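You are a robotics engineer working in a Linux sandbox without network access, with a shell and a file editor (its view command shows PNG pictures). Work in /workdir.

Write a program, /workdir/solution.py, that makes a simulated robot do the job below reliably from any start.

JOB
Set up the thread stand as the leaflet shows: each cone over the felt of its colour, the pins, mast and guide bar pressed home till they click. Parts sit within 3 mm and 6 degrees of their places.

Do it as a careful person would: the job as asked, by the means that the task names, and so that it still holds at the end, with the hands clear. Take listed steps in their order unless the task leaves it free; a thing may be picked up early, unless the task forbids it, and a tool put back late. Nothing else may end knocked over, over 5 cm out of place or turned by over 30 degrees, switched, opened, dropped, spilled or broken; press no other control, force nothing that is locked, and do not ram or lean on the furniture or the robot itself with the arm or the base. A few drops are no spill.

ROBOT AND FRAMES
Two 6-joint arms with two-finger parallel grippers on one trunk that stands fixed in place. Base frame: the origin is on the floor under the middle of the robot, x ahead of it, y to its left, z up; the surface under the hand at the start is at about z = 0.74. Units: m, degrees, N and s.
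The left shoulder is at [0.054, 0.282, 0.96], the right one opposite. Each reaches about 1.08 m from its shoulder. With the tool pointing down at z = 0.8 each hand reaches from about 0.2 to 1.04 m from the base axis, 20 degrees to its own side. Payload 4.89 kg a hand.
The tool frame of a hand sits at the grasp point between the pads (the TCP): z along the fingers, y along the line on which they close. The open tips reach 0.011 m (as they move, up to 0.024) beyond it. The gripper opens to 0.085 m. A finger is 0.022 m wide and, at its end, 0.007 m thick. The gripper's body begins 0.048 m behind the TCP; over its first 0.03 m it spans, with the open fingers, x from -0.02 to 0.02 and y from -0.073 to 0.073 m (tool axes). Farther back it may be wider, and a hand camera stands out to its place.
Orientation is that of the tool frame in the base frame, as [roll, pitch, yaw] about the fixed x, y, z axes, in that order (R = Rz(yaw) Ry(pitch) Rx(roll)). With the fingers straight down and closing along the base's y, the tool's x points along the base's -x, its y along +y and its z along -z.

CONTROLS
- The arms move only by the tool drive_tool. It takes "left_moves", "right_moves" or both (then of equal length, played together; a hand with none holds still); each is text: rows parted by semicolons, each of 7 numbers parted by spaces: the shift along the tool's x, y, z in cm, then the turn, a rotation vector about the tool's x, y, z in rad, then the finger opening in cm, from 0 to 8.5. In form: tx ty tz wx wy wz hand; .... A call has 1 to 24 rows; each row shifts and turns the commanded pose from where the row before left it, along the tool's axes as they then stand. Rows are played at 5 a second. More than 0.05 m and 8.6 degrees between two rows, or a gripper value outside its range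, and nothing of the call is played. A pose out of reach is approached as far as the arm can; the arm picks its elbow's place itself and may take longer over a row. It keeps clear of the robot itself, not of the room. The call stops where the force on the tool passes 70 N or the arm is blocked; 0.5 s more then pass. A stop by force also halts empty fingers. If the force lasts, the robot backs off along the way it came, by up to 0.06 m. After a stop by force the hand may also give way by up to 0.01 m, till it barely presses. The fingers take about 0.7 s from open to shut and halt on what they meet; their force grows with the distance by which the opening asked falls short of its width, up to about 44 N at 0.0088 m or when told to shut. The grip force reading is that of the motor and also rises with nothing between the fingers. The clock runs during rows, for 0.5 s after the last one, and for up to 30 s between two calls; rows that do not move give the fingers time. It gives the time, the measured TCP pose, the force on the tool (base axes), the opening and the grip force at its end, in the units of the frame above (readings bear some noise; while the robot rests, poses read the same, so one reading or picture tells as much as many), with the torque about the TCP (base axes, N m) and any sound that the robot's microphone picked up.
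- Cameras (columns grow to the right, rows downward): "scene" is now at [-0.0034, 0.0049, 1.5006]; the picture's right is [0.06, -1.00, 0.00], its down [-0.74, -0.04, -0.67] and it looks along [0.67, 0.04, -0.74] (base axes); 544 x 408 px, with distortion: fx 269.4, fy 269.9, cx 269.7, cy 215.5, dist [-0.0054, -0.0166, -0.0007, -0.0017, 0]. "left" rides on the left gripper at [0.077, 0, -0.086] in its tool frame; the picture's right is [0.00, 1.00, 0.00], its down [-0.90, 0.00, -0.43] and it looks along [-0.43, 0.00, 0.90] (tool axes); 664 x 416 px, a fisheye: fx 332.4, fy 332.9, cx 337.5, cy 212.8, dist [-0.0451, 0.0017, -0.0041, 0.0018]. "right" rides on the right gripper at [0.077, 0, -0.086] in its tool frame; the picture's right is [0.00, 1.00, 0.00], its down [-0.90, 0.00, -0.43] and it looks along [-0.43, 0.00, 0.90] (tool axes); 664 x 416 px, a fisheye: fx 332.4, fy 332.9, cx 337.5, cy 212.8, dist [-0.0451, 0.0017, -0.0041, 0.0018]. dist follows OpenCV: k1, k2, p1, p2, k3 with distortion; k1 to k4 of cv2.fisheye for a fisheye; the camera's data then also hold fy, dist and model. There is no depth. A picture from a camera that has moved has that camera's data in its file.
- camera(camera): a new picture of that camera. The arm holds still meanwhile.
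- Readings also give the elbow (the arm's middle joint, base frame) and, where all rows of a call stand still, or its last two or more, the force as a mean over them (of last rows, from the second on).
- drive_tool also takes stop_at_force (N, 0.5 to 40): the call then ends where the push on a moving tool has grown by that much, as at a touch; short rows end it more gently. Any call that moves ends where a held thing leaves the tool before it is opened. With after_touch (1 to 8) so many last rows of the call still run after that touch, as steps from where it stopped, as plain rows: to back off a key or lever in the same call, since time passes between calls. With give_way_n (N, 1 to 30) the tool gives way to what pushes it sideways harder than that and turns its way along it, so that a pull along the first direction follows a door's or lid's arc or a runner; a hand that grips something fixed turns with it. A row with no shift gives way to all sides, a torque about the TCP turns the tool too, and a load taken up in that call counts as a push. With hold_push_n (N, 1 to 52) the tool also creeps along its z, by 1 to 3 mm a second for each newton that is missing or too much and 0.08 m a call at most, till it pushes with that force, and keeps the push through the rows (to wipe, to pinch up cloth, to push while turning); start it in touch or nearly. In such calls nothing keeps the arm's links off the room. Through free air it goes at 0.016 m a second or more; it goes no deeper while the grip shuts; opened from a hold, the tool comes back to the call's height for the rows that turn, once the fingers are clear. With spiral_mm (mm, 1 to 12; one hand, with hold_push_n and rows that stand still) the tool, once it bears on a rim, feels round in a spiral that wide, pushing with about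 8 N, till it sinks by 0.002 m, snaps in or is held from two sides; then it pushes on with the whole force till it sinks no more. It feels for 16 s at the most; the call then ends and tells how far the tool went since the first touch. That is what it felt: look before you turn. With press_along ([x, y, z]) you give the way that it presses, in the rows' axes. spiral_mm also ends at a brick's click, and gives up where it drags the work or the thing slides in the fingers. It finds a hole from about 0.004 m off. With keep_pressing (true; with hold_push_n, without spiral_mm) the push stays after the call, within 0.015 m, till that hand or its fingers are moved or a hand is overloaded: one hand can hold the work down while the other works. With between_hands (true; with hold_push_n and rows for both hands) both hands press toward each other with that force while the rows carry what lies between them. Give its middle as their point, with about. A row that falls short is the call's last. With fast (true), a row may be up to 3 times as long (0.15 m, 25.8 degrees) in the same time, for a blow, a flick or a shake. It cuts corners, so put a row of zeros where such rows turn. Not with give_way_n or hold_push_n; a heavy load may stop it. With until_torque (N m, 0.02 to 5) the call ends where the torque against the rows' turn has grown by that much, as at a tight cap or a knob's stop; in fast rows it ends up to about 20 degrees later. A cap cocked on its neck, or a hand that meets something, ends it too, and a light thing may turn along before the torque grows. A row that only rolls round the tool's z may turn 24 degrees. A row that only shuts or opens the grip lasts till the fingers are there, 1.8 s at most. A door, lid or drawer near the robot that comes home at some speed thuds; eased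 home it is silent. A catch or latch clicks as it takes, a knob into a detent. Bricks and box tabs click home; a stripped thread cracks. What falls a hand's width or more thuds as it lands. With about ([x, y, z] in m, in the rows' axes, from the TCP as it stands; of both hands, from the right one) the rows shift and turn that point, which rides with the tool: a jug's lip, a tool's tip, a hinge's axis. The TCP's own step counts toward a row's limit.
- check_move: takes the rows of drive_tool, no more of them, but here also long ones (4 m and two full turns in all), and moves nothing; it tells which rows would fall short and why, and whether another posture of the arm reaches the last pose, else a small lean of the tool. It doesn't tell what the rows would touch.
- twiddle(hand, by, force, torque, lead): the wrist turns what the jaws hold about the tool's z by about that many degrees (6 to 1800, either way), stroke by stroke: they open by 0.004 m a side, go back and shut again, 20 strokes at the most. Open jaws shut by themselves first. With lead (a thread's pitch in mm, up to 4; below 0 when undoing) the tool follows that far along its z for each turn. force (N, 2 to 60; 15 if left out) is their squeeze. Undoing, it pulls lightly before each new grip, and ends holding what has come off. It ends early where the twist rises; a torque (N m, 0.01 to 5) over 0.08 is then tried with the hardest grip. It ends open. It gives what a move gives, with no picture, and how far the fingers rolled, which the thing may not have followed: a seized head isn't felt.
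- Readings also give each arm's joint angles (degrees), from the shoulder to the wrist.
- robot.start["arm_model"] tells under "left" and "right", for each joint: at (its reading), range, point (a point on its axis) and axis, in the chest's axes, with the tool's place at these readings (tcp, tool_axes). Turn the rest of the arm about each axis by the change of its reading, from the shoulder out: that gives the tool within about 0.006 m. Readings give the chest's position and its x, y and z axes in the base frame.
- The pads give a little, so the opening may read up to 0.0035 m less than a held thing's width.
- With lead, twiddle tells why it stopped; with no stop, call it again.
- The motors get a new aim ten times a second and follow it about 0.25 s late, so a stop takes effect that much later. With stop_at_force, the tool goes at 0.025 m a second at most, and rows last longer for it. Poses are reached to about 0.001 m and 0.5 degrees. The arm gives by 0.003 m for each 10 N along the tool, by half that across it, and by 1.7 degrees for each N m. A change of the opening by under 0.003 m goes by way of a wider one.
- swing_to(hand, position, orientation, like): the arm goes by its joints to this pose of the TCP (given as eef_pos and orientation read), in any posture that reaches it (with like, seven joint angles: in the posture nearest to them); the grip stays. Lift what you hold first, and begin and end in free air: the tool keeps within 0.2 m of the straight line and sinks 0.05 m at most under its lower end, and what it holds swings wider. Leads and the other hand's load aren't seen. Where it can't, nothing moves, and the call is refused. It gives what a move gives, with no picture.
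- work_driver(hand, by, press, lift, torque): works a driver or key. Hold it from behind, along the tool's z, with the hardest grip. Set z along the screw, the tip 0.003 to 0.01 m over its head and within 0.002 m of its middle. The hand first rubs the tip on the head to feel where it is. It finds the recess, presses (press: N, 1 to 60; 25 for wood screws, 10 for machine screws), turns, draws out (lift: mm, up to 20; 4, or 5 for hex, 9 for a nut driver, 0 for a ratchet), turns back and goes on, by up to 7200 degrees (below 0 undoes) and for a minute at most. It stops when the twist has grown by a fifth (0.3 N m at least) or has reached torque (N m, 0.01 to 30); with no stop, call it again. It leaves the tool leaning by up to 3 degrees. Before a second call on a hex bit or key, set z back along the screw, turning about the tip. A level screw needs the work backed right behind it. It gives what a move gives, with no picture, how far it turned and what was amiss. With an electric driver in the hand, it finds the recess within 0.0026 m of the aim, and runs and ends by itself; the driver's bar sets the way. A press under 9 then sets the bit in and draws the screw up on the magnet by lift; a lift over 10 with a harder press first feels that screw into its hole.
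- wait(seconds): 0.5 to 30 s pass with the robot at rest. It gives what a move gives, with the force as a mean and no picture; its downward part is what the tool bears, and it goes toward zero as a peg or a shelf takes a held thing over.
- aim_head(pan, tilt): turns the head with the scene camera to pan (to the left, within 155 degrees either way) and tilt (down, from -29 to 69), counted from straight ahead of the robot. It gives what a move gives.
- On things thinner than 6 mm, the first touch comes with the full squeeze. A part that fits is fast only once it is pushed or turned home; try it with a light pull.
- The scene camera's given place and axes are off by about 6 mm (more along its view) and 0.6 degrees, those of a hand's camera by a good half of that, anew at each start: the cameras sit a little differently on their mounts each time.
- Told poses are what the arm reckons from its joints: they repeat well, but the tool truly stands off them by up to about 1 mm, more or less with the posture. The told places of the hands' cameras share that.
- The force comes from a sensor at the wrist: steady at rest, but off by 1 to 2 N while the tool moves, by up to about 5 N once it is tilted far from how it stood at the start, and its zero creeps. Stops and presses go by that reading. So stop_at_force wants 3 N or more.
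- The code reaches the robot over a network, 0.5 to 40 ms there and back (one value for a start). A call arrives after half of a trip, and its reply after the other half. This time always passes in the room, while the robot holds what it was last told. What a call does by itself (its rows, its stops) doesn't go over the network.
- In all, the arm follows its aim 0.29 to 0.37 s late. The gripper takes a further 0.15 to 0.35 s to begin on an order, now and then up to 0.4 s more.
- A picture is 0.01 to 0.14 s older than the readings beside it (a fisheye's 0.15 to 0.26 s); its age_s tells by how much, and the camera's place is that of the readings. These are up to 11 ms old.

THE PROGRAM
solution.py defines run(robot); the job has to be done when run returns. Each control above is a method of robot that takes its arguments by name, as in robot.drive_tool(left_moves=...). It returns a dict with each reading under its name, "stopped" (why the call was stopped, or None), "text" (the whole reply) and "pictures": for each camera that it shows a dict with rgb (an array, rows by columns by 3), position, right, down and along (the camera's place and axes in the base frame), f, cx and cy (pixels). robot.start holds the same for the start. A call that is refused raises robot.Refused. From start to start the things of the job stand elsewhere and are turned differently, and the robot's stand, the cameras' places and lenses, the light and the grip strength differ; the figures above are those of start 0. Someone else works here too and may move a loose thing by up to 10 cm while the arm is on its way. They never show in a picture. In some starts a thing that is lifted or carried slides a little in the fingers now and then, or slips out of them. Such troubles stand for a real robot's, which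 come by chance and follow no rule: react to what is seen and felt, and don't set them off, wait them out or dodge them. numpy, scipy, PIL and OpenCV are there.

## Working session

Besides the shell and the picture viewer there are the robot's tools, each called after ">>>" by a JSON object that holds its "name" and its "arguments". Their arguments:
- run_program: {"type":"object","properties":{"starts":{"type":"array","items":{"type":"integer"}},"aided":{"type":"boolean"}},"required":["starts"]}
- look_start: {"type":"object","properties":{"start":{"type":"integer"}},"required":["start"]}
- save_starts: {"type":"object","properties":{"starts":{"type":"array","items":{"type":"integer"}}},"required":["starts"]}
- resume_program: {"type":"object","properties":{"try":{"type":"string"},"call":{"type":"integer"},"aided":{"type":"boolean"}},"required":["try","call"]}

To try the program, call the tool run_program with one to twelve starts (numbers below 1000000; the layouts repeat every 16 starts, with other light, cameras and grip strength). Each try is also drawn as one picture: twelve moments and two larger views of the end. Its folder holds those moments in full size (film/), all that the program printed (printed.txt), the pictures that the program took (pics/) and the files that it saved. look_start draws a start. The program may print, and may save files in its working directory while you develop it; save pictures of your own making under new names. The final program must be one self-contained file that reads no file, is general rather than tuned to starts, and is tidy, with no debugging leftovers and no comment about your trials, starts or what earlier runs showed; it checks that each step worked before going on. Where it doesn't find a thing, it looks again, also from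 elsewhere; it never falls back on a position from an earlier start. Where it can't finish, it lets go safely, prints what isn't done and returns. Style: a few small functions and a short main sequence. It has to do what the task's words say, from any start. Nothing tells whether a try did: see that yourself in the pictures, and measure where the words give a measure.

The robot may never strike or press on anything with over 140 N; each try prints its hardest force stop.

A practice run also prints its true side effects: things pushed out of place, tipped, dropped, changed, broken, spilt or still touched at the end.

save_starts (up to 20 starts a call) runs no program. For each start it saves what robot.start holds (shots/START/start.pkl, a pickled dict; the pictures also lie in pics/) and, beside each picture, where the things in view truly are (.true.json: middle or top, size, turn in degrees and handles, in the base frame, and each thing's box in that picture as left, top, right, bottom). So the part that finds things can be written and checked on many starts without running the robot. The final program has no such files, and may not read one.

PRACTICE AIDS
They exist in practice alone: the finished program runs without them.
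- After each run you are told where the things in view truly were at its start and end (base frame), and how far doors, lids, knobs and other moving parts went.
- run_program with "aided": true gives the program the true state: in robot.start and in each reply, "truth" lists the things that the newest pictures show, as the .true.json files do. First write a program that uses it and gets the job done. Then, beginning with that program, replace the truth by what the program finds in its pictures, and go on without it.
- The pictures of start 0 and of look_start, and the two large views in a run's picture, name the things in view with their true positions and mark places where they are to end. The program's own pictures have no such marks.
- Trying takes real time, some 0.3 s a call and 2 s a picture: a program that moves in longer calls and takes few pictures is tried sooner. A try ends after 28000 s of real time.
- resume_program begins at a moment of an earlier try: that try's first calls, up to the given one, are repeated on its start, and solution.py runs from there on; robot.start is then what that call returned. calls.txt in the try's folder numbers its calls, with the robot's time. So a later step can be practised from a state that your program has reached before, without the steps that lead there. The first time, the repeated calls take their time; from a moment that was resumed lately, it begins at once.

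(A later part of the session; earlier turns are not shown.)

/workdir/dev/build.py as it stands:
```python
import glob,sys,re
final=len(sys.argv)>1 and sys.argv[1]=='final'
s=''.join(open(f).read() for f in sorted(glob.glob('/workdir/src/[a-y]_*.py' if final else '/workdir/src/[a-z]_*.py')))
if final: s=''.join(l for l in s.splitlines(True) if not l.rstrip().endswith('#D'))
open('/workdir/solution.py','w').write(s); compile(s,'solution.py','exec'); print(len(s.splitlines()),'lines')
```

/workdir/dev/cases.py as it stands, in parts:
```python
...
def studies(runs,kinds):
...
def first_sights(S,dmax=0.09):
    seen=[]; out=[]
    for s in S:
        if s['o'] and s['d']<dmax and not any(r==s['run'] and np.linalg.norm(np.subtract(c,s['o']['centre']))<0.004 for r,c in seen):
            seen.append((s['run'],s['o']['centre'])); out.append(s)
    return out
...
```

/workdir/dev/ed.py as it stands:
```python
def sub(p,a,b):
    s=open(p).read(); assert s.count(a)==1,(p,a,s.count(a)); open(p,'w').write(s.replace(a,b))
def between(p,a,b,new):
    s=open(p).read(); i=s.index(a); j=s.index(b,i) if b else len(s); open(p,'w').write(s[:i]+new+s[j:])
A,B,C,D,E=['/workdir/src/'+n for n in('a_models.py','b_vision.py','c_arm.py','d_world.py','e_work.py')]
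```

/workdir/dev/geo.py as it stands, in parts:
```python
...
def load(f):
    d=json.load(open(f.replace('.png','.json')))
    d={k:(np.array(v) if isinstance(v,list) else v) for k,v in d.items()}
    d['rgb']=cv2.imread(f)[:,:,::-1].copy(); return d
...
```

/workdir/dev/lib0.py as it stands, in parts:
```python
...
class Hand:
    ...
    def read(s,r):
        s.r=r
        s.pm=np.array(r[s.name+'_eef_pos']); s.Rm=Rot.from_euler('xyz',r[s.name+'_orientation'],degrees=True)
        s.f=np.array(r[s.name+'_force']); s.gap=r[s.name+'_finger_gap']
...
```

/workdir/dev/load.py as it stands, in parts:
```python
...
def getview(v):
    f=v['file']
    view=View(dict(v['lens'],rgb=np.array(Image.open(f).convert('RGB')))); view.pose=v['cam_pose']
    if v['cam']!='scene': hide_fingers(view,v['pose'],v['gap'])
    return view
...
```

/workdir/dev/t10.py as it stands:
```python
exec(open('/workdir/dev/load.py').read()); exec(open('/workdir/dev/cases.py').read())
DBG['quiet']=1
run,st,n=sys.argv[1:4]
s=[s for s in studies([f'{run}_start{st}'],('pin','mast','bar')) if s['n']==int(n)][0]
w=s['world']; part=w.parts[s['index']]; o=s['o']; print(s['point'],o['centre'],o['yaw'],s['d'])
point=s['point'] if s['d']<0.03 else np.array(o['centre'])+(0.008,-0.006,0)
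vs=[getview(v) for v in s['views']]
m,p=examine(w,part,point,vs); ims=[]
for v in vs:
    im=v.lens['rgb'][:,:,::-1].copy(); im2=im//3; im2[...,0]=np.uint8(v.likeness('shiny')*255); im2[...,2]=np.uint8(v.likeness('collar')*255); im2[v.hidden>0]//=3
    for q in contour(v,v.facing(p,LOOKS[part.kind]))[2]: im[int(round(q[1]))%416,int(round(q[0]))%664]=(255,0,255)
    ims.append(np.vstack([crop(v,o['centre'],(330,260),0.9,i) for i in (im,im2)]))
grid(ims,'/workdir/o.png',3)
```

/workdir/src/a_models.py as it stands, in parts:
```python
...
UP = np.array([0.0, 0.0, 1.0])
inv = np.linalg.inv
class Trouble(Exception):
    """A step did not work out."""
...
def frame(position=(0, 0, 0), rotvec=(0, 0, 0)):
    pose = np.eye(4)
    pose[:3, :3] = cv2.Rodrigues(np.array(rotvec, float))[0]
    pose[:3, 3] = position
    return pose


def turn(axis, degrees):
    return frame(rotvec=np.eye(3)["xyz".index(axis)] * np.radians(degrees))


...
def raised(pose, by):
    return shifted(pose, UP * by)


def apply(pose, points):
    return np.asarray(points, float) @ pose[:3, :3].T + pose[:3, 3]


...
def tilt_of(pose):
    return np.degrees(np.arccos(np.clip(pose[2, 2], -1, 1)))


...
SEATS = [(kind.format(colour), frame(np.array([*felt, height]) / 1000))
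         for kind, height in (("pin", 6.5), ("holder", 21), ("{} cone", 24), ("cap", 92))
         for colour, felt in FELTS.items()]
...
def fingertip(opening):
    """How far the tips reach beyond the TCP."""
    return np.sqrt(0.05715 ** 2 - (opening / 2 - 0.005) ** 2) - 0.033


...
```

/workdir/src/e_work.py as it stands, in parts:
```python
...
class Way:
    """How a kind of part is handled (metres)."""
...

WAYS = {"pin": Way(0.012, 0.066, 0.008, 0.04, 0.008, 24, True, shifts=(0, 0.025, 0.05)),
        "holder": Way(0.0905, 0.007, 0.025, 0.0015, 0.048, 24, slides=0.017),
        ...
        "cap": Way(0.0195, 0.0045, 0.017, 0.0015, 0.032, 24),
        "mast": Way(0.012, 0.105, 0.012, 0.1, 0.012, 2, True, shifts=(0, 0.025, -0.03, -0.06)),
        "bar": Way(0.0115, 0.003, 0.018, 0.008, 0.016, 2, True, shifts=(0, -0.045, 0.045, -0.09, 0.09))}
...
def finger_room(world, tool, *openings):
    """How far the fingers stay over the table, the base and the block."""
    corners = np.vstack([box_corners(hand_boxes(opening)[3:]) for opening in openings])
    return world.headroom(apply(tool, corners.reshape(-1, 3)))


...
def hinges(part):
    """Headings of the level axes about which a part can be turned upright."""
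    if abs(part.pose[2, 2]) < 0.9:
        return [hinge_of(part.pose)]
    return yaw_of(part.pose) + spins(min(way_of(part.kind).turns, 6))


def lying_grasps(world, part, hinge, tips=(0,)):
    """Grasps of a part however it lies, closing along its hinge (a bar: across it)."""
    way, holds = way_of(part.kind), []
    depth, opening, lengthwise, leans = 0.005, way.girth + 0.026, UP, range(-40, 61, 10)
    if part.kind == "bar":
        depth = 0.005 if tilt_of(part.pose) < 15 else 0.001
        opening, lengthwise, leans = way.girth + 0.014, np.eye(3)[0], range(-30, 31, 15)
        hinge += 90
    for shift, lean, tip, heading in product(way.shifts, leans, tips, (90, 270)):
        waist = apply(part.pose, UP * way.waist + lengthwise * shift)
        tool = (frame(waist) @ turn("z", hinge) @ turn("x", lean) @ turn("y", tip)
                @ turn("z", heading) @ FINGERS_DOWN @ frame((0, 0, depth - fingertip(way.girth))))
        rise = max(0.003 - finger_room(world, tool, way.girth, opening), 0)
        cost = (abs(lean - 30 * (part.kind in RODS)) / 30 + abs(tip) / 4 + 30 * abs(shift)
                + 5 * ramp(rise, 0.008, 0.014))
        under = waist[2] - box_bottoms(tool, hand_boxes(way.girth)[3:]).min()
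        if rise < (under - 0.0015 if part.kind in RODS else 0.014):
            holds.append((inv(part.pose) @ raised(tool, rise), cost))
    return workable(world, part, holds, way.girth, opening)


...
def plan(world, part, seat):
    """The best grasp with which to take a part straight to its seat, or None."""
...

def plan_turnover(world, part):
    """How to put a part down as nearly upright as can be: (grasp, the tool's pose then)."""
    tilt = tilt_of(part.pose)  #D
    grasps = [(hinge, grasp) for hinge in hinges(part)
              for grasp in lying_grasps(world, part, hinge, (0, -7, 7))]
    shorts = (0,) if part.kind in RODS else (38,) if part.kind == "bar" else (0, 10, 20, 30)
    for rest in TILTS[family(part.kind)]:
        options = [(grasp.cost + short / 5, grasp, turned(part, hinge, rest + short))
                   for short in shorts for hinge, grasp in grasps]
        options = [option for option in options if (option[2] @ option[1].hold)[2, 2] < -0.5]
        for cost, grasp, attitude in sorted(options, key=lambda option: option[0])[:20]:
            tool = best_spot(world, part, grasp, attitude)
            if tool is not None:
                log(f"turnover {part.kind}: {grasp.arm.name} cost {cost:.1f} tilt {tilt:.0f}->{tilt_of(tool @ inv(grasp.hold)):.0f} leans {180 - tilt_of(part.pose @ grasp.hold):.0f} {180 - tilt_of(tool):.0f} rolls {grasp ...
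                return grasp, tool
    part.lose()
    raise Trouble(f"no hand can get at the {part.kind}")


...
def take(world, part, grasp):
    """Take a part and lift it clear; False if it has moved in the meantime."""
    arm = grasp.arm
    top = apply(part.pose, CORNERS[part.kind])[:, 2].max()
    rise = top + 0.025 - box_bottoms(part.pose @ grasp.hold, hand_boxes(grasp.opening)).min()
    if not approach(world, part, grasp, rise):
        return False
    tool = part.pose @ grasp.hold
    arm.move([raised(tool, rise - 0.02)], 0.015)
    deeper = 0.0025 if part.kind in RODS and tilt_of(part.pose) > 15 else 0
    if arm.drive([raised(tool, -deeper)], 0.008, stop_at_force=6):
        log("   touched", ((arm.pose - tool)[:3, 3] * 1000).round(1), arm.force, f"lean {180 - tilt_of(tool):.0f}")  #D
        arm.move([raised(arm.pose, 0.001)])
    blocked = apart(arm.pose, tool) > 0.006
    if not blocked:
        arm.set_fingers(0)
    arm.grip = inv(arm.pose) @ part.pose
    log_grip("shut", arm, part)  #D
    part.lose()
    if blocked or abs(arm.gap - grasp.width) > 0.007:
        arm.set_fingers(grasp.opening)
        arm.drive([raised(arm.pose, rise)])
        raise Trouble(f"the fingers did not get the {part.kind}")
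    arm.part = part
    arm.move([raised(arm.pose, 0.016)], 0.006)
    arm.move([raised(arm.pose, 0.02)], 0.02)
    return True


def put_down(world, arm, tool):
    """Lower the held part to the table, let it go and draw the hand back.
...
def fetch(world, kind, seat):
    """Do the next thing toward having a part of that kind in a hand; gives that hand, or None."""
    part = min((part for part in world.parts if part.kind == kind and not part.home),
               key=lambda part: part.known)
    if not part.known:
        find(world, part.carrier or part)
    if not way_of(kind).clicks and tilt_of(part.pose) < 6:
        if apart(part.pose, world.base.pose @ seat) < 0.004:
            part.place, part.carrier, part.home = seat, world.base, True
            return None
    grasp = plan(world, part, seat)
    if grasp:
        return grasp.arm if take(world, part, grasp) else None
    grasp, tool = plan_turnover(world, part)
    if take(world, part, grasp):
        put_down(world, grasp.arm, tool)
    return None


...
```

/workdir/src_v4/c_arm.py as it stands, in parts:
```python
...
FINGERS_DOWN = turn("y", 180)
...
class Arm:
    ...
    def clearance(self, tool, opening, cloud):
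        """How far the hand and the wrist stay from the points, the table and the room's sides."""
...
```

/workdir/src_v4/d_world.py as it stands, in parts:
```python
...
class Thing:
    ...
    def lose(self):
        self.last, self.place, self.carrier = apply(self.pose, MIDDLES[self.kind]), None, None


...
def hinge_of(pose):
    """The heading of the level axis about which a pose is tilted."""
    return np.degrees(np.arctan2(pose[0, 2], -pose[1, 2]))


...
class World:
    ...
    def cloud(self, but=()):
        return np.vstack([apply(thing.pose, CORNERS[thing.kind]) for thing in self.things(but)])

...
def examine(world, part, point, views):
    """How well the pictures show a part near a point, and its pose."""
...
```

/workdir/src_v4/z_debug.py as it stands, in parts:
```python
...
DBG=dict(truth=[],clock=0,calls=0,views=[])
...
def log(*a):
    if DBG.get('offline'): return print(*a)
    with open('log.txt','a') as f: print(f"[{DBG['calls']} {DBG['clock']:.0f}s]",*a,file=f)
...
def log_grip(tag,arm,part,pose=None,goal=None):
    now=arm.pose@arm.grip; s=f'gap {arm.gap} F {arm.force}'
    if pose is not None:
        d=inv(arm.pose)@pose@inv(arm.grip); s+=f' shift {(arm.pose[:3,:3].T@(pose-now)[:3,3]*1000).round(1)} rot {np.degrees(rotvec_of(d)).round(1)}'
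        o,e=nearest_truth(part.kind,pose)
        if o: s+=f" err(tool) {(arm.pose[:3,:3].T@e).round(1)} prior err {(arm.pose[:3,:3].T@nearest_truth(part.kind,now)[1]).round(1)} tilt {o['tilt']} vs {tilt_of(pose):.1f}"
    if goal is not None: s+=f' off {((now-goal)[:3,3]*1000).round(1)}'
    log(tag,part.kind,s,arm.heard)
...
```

```bash
cd /workdir && cat > /tmp/e3.py <<'EOF'
exec(open('/workdir/dev/ed.py').read())
sub(E,'''WAYS = {"pin": Way(0.012, 0.066, 0.008, 0.04, 0.008, 24, True, shifts=(0, 0.025, 0.05)),''',
'''WAYS = {"pin": Way(0.012, 0.066, 0.008, 0.04, 0.008, 24, True, shifts=np.arange(-1, 7) * 0.01),''')
sub(E,'''Way(0.012, 0.105, 0.012, 0.1, 0.012, 2, True, shifts=(0, 0.025, -0.03, -0.06)),''','''Way(0.012, 0.105, 0.011, 0.1, 0.012, 2, True, shifts=np.arange(-7, 4) * 0.01),''')
sub(E,'''def lying_grasps(world, part, hinge, tips=(0,)):''','''def lying_grasps(world, part, hinge, tips=(0,), play=0.026):''')
sub(E,'''0.005, way.girth + 0.026, UP, range(-40, 61, 10)''','''0.005, way.girth + play, UP, range(-40, 61, 10)''')
between(E,'def plan_turnover(','    shorts =','''def plan_turnover(world, part, tips, play):
    """How to put a part down as nearly upright as can be: (grasp, the tool's pose then), or None."""
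    tilt = tilt_of(part.pose)  #D
    grasps = [(hinge, grasp) for hinge in hinges(part)
              for grasp in lying_grasps(world, part, hinge, tips, play)]
''')
sub(E,'''                return grasp, tool
    part.lose()
    raise Trouble(f"no hand can get at the {part.kind}")
''','''                return grasp, tool
    return None
''')
sub(E,'''    grasp, tool = plan_turnover(world, part)
    if take(world, part, grasp):
        put_down(world, grasp.arm, tool)
    return None
''','''    turnover = (plan_turnover(world, part, (0, -7, 7), 0.026)
                or plan_turnover(world, part, (0, -10, 10, -20, 20, -30, 30), 0.013))
    if not turnover:
        part.lose()
        raise Trouble(f"no hand can get at the {kind}")
    grasp, tool = turnover
    if take(world, part, grasp):
        put_down(world, grasp.arm, tool)
    return None
''')
sub(E,'''    log_grip("shut", arm, part)  #D
''','''    if part.kind == "mast" and (abs(arm.grip[1, 0]) > 0.7) != (arm.gap > 0.01):
        arm.grip = arm.grip @ turn("z", 90)
        log("mast turned")  #D
    log_grip("shut", arm, part)  #D
''')
EOF
python3 /tmp/e3.py
cat > dev/t12.py <<'E'
# study + grasp planning on the recorded first sights:  t12.py part(0|1) kinds
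exec(open('/workdir/dev/load.py').read()); exec(open('/workdir/dev/cases.py').read())
DBG['quiet']=1; log_guess=lambda *a:None; L=[]; log=lambda *a:L.append(str(a[0]))
RUNS=[f'010_start{s}' for s in range(28,40)]
S=studies(RUNS,sys.argv[2].split(','))
for s in first_sights(S)[int(sys.argv[1])::2]:
    w=s['world']; part=w.parts[s['index']]; o=s['o']
    for a in w.arms: a.pose=a.aim=a.rest
    point=s['point'] if s['d']<0.03 else np.array(o['centre'])+(0.008,-0.006,0)
    m,part.place=examine(w,part,point,[getview(v) for v in s['views']])
    seat=next(p for k,p in SEATS if k==part.kind and not any(q.home and np.allclose(q.place,p) for q in w.parts))
    L.clear(); t=time.time()
    r=plan(w,part,seat) or plan_turnover(w,part,(0,-7,7),0.026) or L.append('bold') or plan_turnover(w,part,(0,-10,10,-20,20,-30,30),0.013)
    print(s['run'][9:],s['n'],part.kind,'z %.3f'%o['centre'][2],'|'.join(L)[:80],'%.0fs'%(time.time()-t),flush=True)
E
export OMP_NUM_THREADS=1; (python3 dev/t12.py 0 pin,mast > /tmp/a0 & python3 dev/t12.py 1 pin,mast > /tmp/a1; wait); cat /tmp/a0 /tmp/a1 | sort
```

```text
28 130 pin z 0.748 plan pin: left cost 1.4 lean 64 roll 98 3s
28 228 pin z 0.748 plan pin: right cost 1.5 lean 55 roll 25 3s
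28 425 mast z 0.764 turnover mast: right cost 7.9 tilt 92->91 leans 20 21 rolls -23 -149 5s
29 304 mast z 0.768 turnover mast: right cost 8.3 tilt 92->91 leans 50 49 rolls -76 -2 8s
29 445 mast z 0.750 plan mast: left cost 2.6 lean 61 roll -50 2s
29 86 pin z 0.748 plan pin: right cost 6.5 lean 65 roll 23 1s
30 53 pin z 0.761 turnover pin: left cost 4.0 tilt 70->94 leans 0 24 rolls 54 120 4s
30 73 pin z 0.748 plan pin: right cost 1.6 lean 64 roll 5 3sTraceback (most recent call last):
  File "/workdir/dev/t12.py", line 11, in <module>
    seat=next(p for k,p in SEATS if k==part.kind and not any(q.home and np.allclose(q.place,p) for q in w.parts))
  File "/workdir/dev/t12.py", line 11, in <genexpr>
    seat=next(p for k,p in SEATS if k==part.kind and not any(q.home and np.allclose(q.place,p) for q in w.parts))
                                                         ~~~^^^^^^^^^^^^^^^^^^^^^^^^^^^^^^^^^^^^^^^^^^^^^^^^^^^^
  File "/workdir/dev/t12.py", line 11, in <genexpr>
    seat=next(p for k,p in SEATS if k==part.kind and not any(q.home and np.allclose(q.place,p) for q in w.parts))
                                                                        ~~~~~~~~~~~^^^^^^^^^^^
    res = all(isclose(a, b, rtol=rtol, atol=atol, equal_nan=equal_nan))
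              ~~~~~~~^^^^^^^^^^^^^^^^^^^^^^^^^^^^^^^^^^^^^^^^^^^^^^^^^
    result = (less_equal(abs(x - y), atol + rtol * abs(y))
                             ~~^~~
TypeError: unsupported operand type(s) for -: 'NoneType' and 'float'
Traceback (most recent call last):
  File "/workdir/dev/t12.py", line 11, in <module>
    seat=next(p for k,p in SEATS if k==part.kind and not any(q.home and np.allclose(q.place,p) for q in w.parts))
  File "/workdir/dev/t12.py", line 11, in <genexpr>
    seat=next(p for k,p in SEATS if k==part.kind and not any(q.home and np.allclose(q.place,p) for q in w.parts))
                                                         ~~~^^^^^^^^^^^^^^^^^^^^^^^^^^^^^^^^^^^^^^^^^^^^^^^^^^^^
  File "/workdir/dev/t12.py", line 11, in <genexpr>
    seat=next(p for k,p in SEATS if k==part.kind and not any(q.home and np.allclose(q.place,p) for q in w.parts))
                                                                        ~~~~~~~~~~~^^^^^^^^^^^
TypeError: unsupported operand type(s) for -: 'NoneType' and 'float'
```

```bash
cd /workdir && sed -i 's/q.home and np.allclose/q.home and q.known and np.allclose/' dev/t12.py; export OMP_NUM_THREADS=1; (python3 dev/t12.py 0 pin,mast > /tmp/a0 & python3 dev/t12.py 1 pin,mast > /tmp/a1; wait); cat /tmp/a0 /tmp/a1 | sort | tail -n +9 | grep -v 'plan .* cost [12]'; python3 dev/t10.py 010 38 95 | head -1
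```

```text
30 53 pin z 0.761 turnover pin: left cost 4.0 tilt 70->94 leans 0 24 rolls 54 120 4s
32 388 mast z 0.762 turnover mast: left cost 8.3 tilt 89->91 leans 10 12 rolls -20 -18 2s
32 53 pin z 0.761 turnover pin: left cost 4.6 tilt 73->94 leans 0 22 rolls 64 81 4s
32 73 pin z 0.748 turnover pin: right cost 0.2 tilt 98->94 leans 30 26 rolls -29 -2 3s
33 126 pin z 0.748 plan pin: right cost 0.9 lean 64 roll 4 1s
33 334 mast z 0.746 plan mast: left cost 4.1 lean 61 roll -30 1s
33 93 pin z 0.757 turnover pin: right cost 0.7 tilt 83->94 leans 20 32 rolls -15 4 2s
34 113 pin z 0.762 turnover pin: left cost 5.7 tilt 91->94 leans 20 23 rolls 56 -136 1s
34 329 mast z 0.762 turnover mast: left cost 8.1 tilt 90->91 leans 10 11 rolls 60 -140 2s
34 458 mast z 0.806 turnover mast: left cost 9.4 tilt 90->91 leans 21 20 rolls 43 -151 0s
35 290 mast z 0.746 turnover mast: left cost 1.3 tilt 91->91 leans 0 0 rolls 31 141 7s
35 53 pin z 0.748 plan pin: right cost 4.7 lean 74 roll -35 5s
36 50 pin z 0.804 plan pin: left cost 0.7 lean 0 roll -7 0s
37 112 pin z 0.748 plan pin: left cost 0.8 lean 64 roll -35 2s
37 403 mast z 0.768 turnover mast: right cost 8.6 tilt 90->91 leans 7 7 rolls -48 -137 10s
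37 51 pin z 0.804 plan pin: left cost 0.3 lean 0 roll -0 0s
38 305 mast z 0.759 turnover mast: right cost 3.7 tilt 81->91 leans 30 40 rolls -51 4 6s
38 95 pin z 0.748 bold 1s
39 327 mast z 0.765 turnover mast: right cost 7.6 tilt 89->91 leans 0 2 rolls 14 -1 9s
[0.7307 0.2268 0.922 ] [0.688, 0.289, 0.748] -83.0 0.07543804953136671
```

View /workdir/o.png

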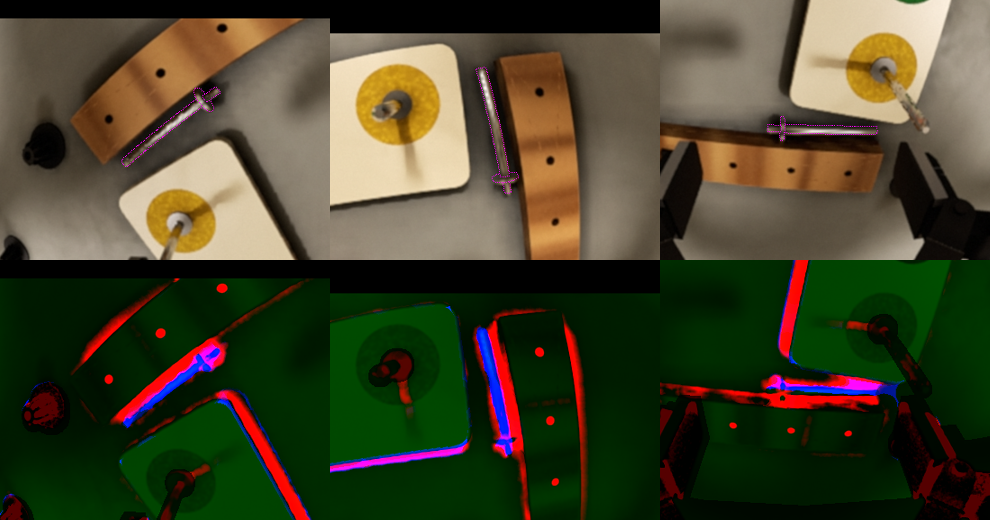

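```bash
cd /workdir && cat > /tmp/e4.py <<'EOF'
exec(open('/workdir/dev/ed.py').read())
sub(E,'''    turnover = (plan_turnover(world, part, (0, -7, 7), 0.026)
                or plan_turnover(world, part, (0, -10, 10, -20, 20, -30, 30), 0.013))
    if not turnover:
        part.lose()
        raise Trouble(f"no hand can get at the {kind}")
    grasp, tool = turnover
    if take(world, part, grasp):
        put_down(world, grasp.arm, tool)
    return None
''','''    for tips, play in ((0, -7, 7), 0.026), (range(-30, 31, 10), 0.013), (range(-30, 31, 10), 0.004):
        grasp, tool = plan_turnover(world, part, tips, play)
        if grasp:
            return put_down(world, grasp.arm, tool) if take(world, part, grasp) else None
    part.lose()
    raise Trouble(f"no hand can get at the {kind}")
''')
sub(E,'''                return grasp, tool
    return None
''','''                return grasp, tool
    return None, None
''')
sub(E,'''(grasp, the tool's pose then), or None."""''','''(grasp, the tool's pose then)."""''')
EOF
python3 /tmp/e4.py
sed -i "s/^    r=plan(w.*/    r=plan(w,part,seat) or any(L.append(str(p)) or plan_turnover(w,part,t,p)[0] for t,p in (((0,-7,7),0.026),(range(-30,31,10),0.013),(range(-30,31,10),0.004)))/; s/^RUNS=.*/RUNS=[f'010_start{s}' for s in sys.argv[3].split(',')]/; s/::2\]/::1]/" dev/t12.py; python3 dev/t12.py 0 pin 38
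```

```text
38 95 pin z 0.748 0.026|0.013|0.004 1s
```

```bash
cd /workdir && cat >> dev/t12.py <<'E'
if len(sys.argv)>4:
    ax=apply(part.pose,[(0,0,z) for z in (0.013,0.04,0.07,0.1)]); print('in block',apply(inv(w.block.pose),ax)*1000,'in base',apply(inv(w.base.pose),ax)*1000,sep='\n')
    for tip in (-30,-20,-10,0,10,20,30):
        out=[]
        for sh in (-0.01,0.02,0.06):
            tool=frame(apply(part.pose,UP*(0.04+sh)))@turn('z',hinge_of(part.pose))@turn('y',tip)@turn('z',90)@FINGERS_DOWN@frame((0,0,0.005-fingertip(0.008)))
            out+=[round(finger_room(w,tool,0.008,0.012)*1000,1),round(w.arms[0].clearance(raised(tool,0.003),0.012,w.cloud(but=[part]))*1000,1)]
        print(tip,*out)
E
python3 dev/t12.py 0 pin 38 x | tail -17
```

```text
in block
[[  36.0551  -23.5731   11.2053]
 [  35.8727  -50.4892    9.0865]
 [  35.6701  -80.396     6.7323]
 [  35.4675 -110.3028    4.3781]]
in base
[[-165.9421   55.5783   11.1746]
 [-163.1294   28.8099    9.0434]
 [-160.0043   -0.9327    6.6754]
 [-156.8791  -30.6754    4.3074]]
-30 -13.5 -1.3 -15.9 -6.0 -19.0 -3.3
-20 -8.8 -0.9 -11.2 -1.9 -14.3 -1.2
-10 -21.5 -2.8 -23.8 -2.2 -27.0 -1.2
0 -19.1 -3.1 -21.5 -3.3 -24.6 -1.2
10 -16.6 -1.3 -19.3 -1.1 -22.5 -5.3
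20 -14.7 0.0 -17.1 -13.5 -20.2 -18.3
30 -12.5 -16.9 -14.8 -13.5 -18.0 -32.7
```

```bash
cd /workdir && python3 dev/build.py && python3 -m pyflakes solution.py 2>/dev/null | head
```

```text
1622 lines
```

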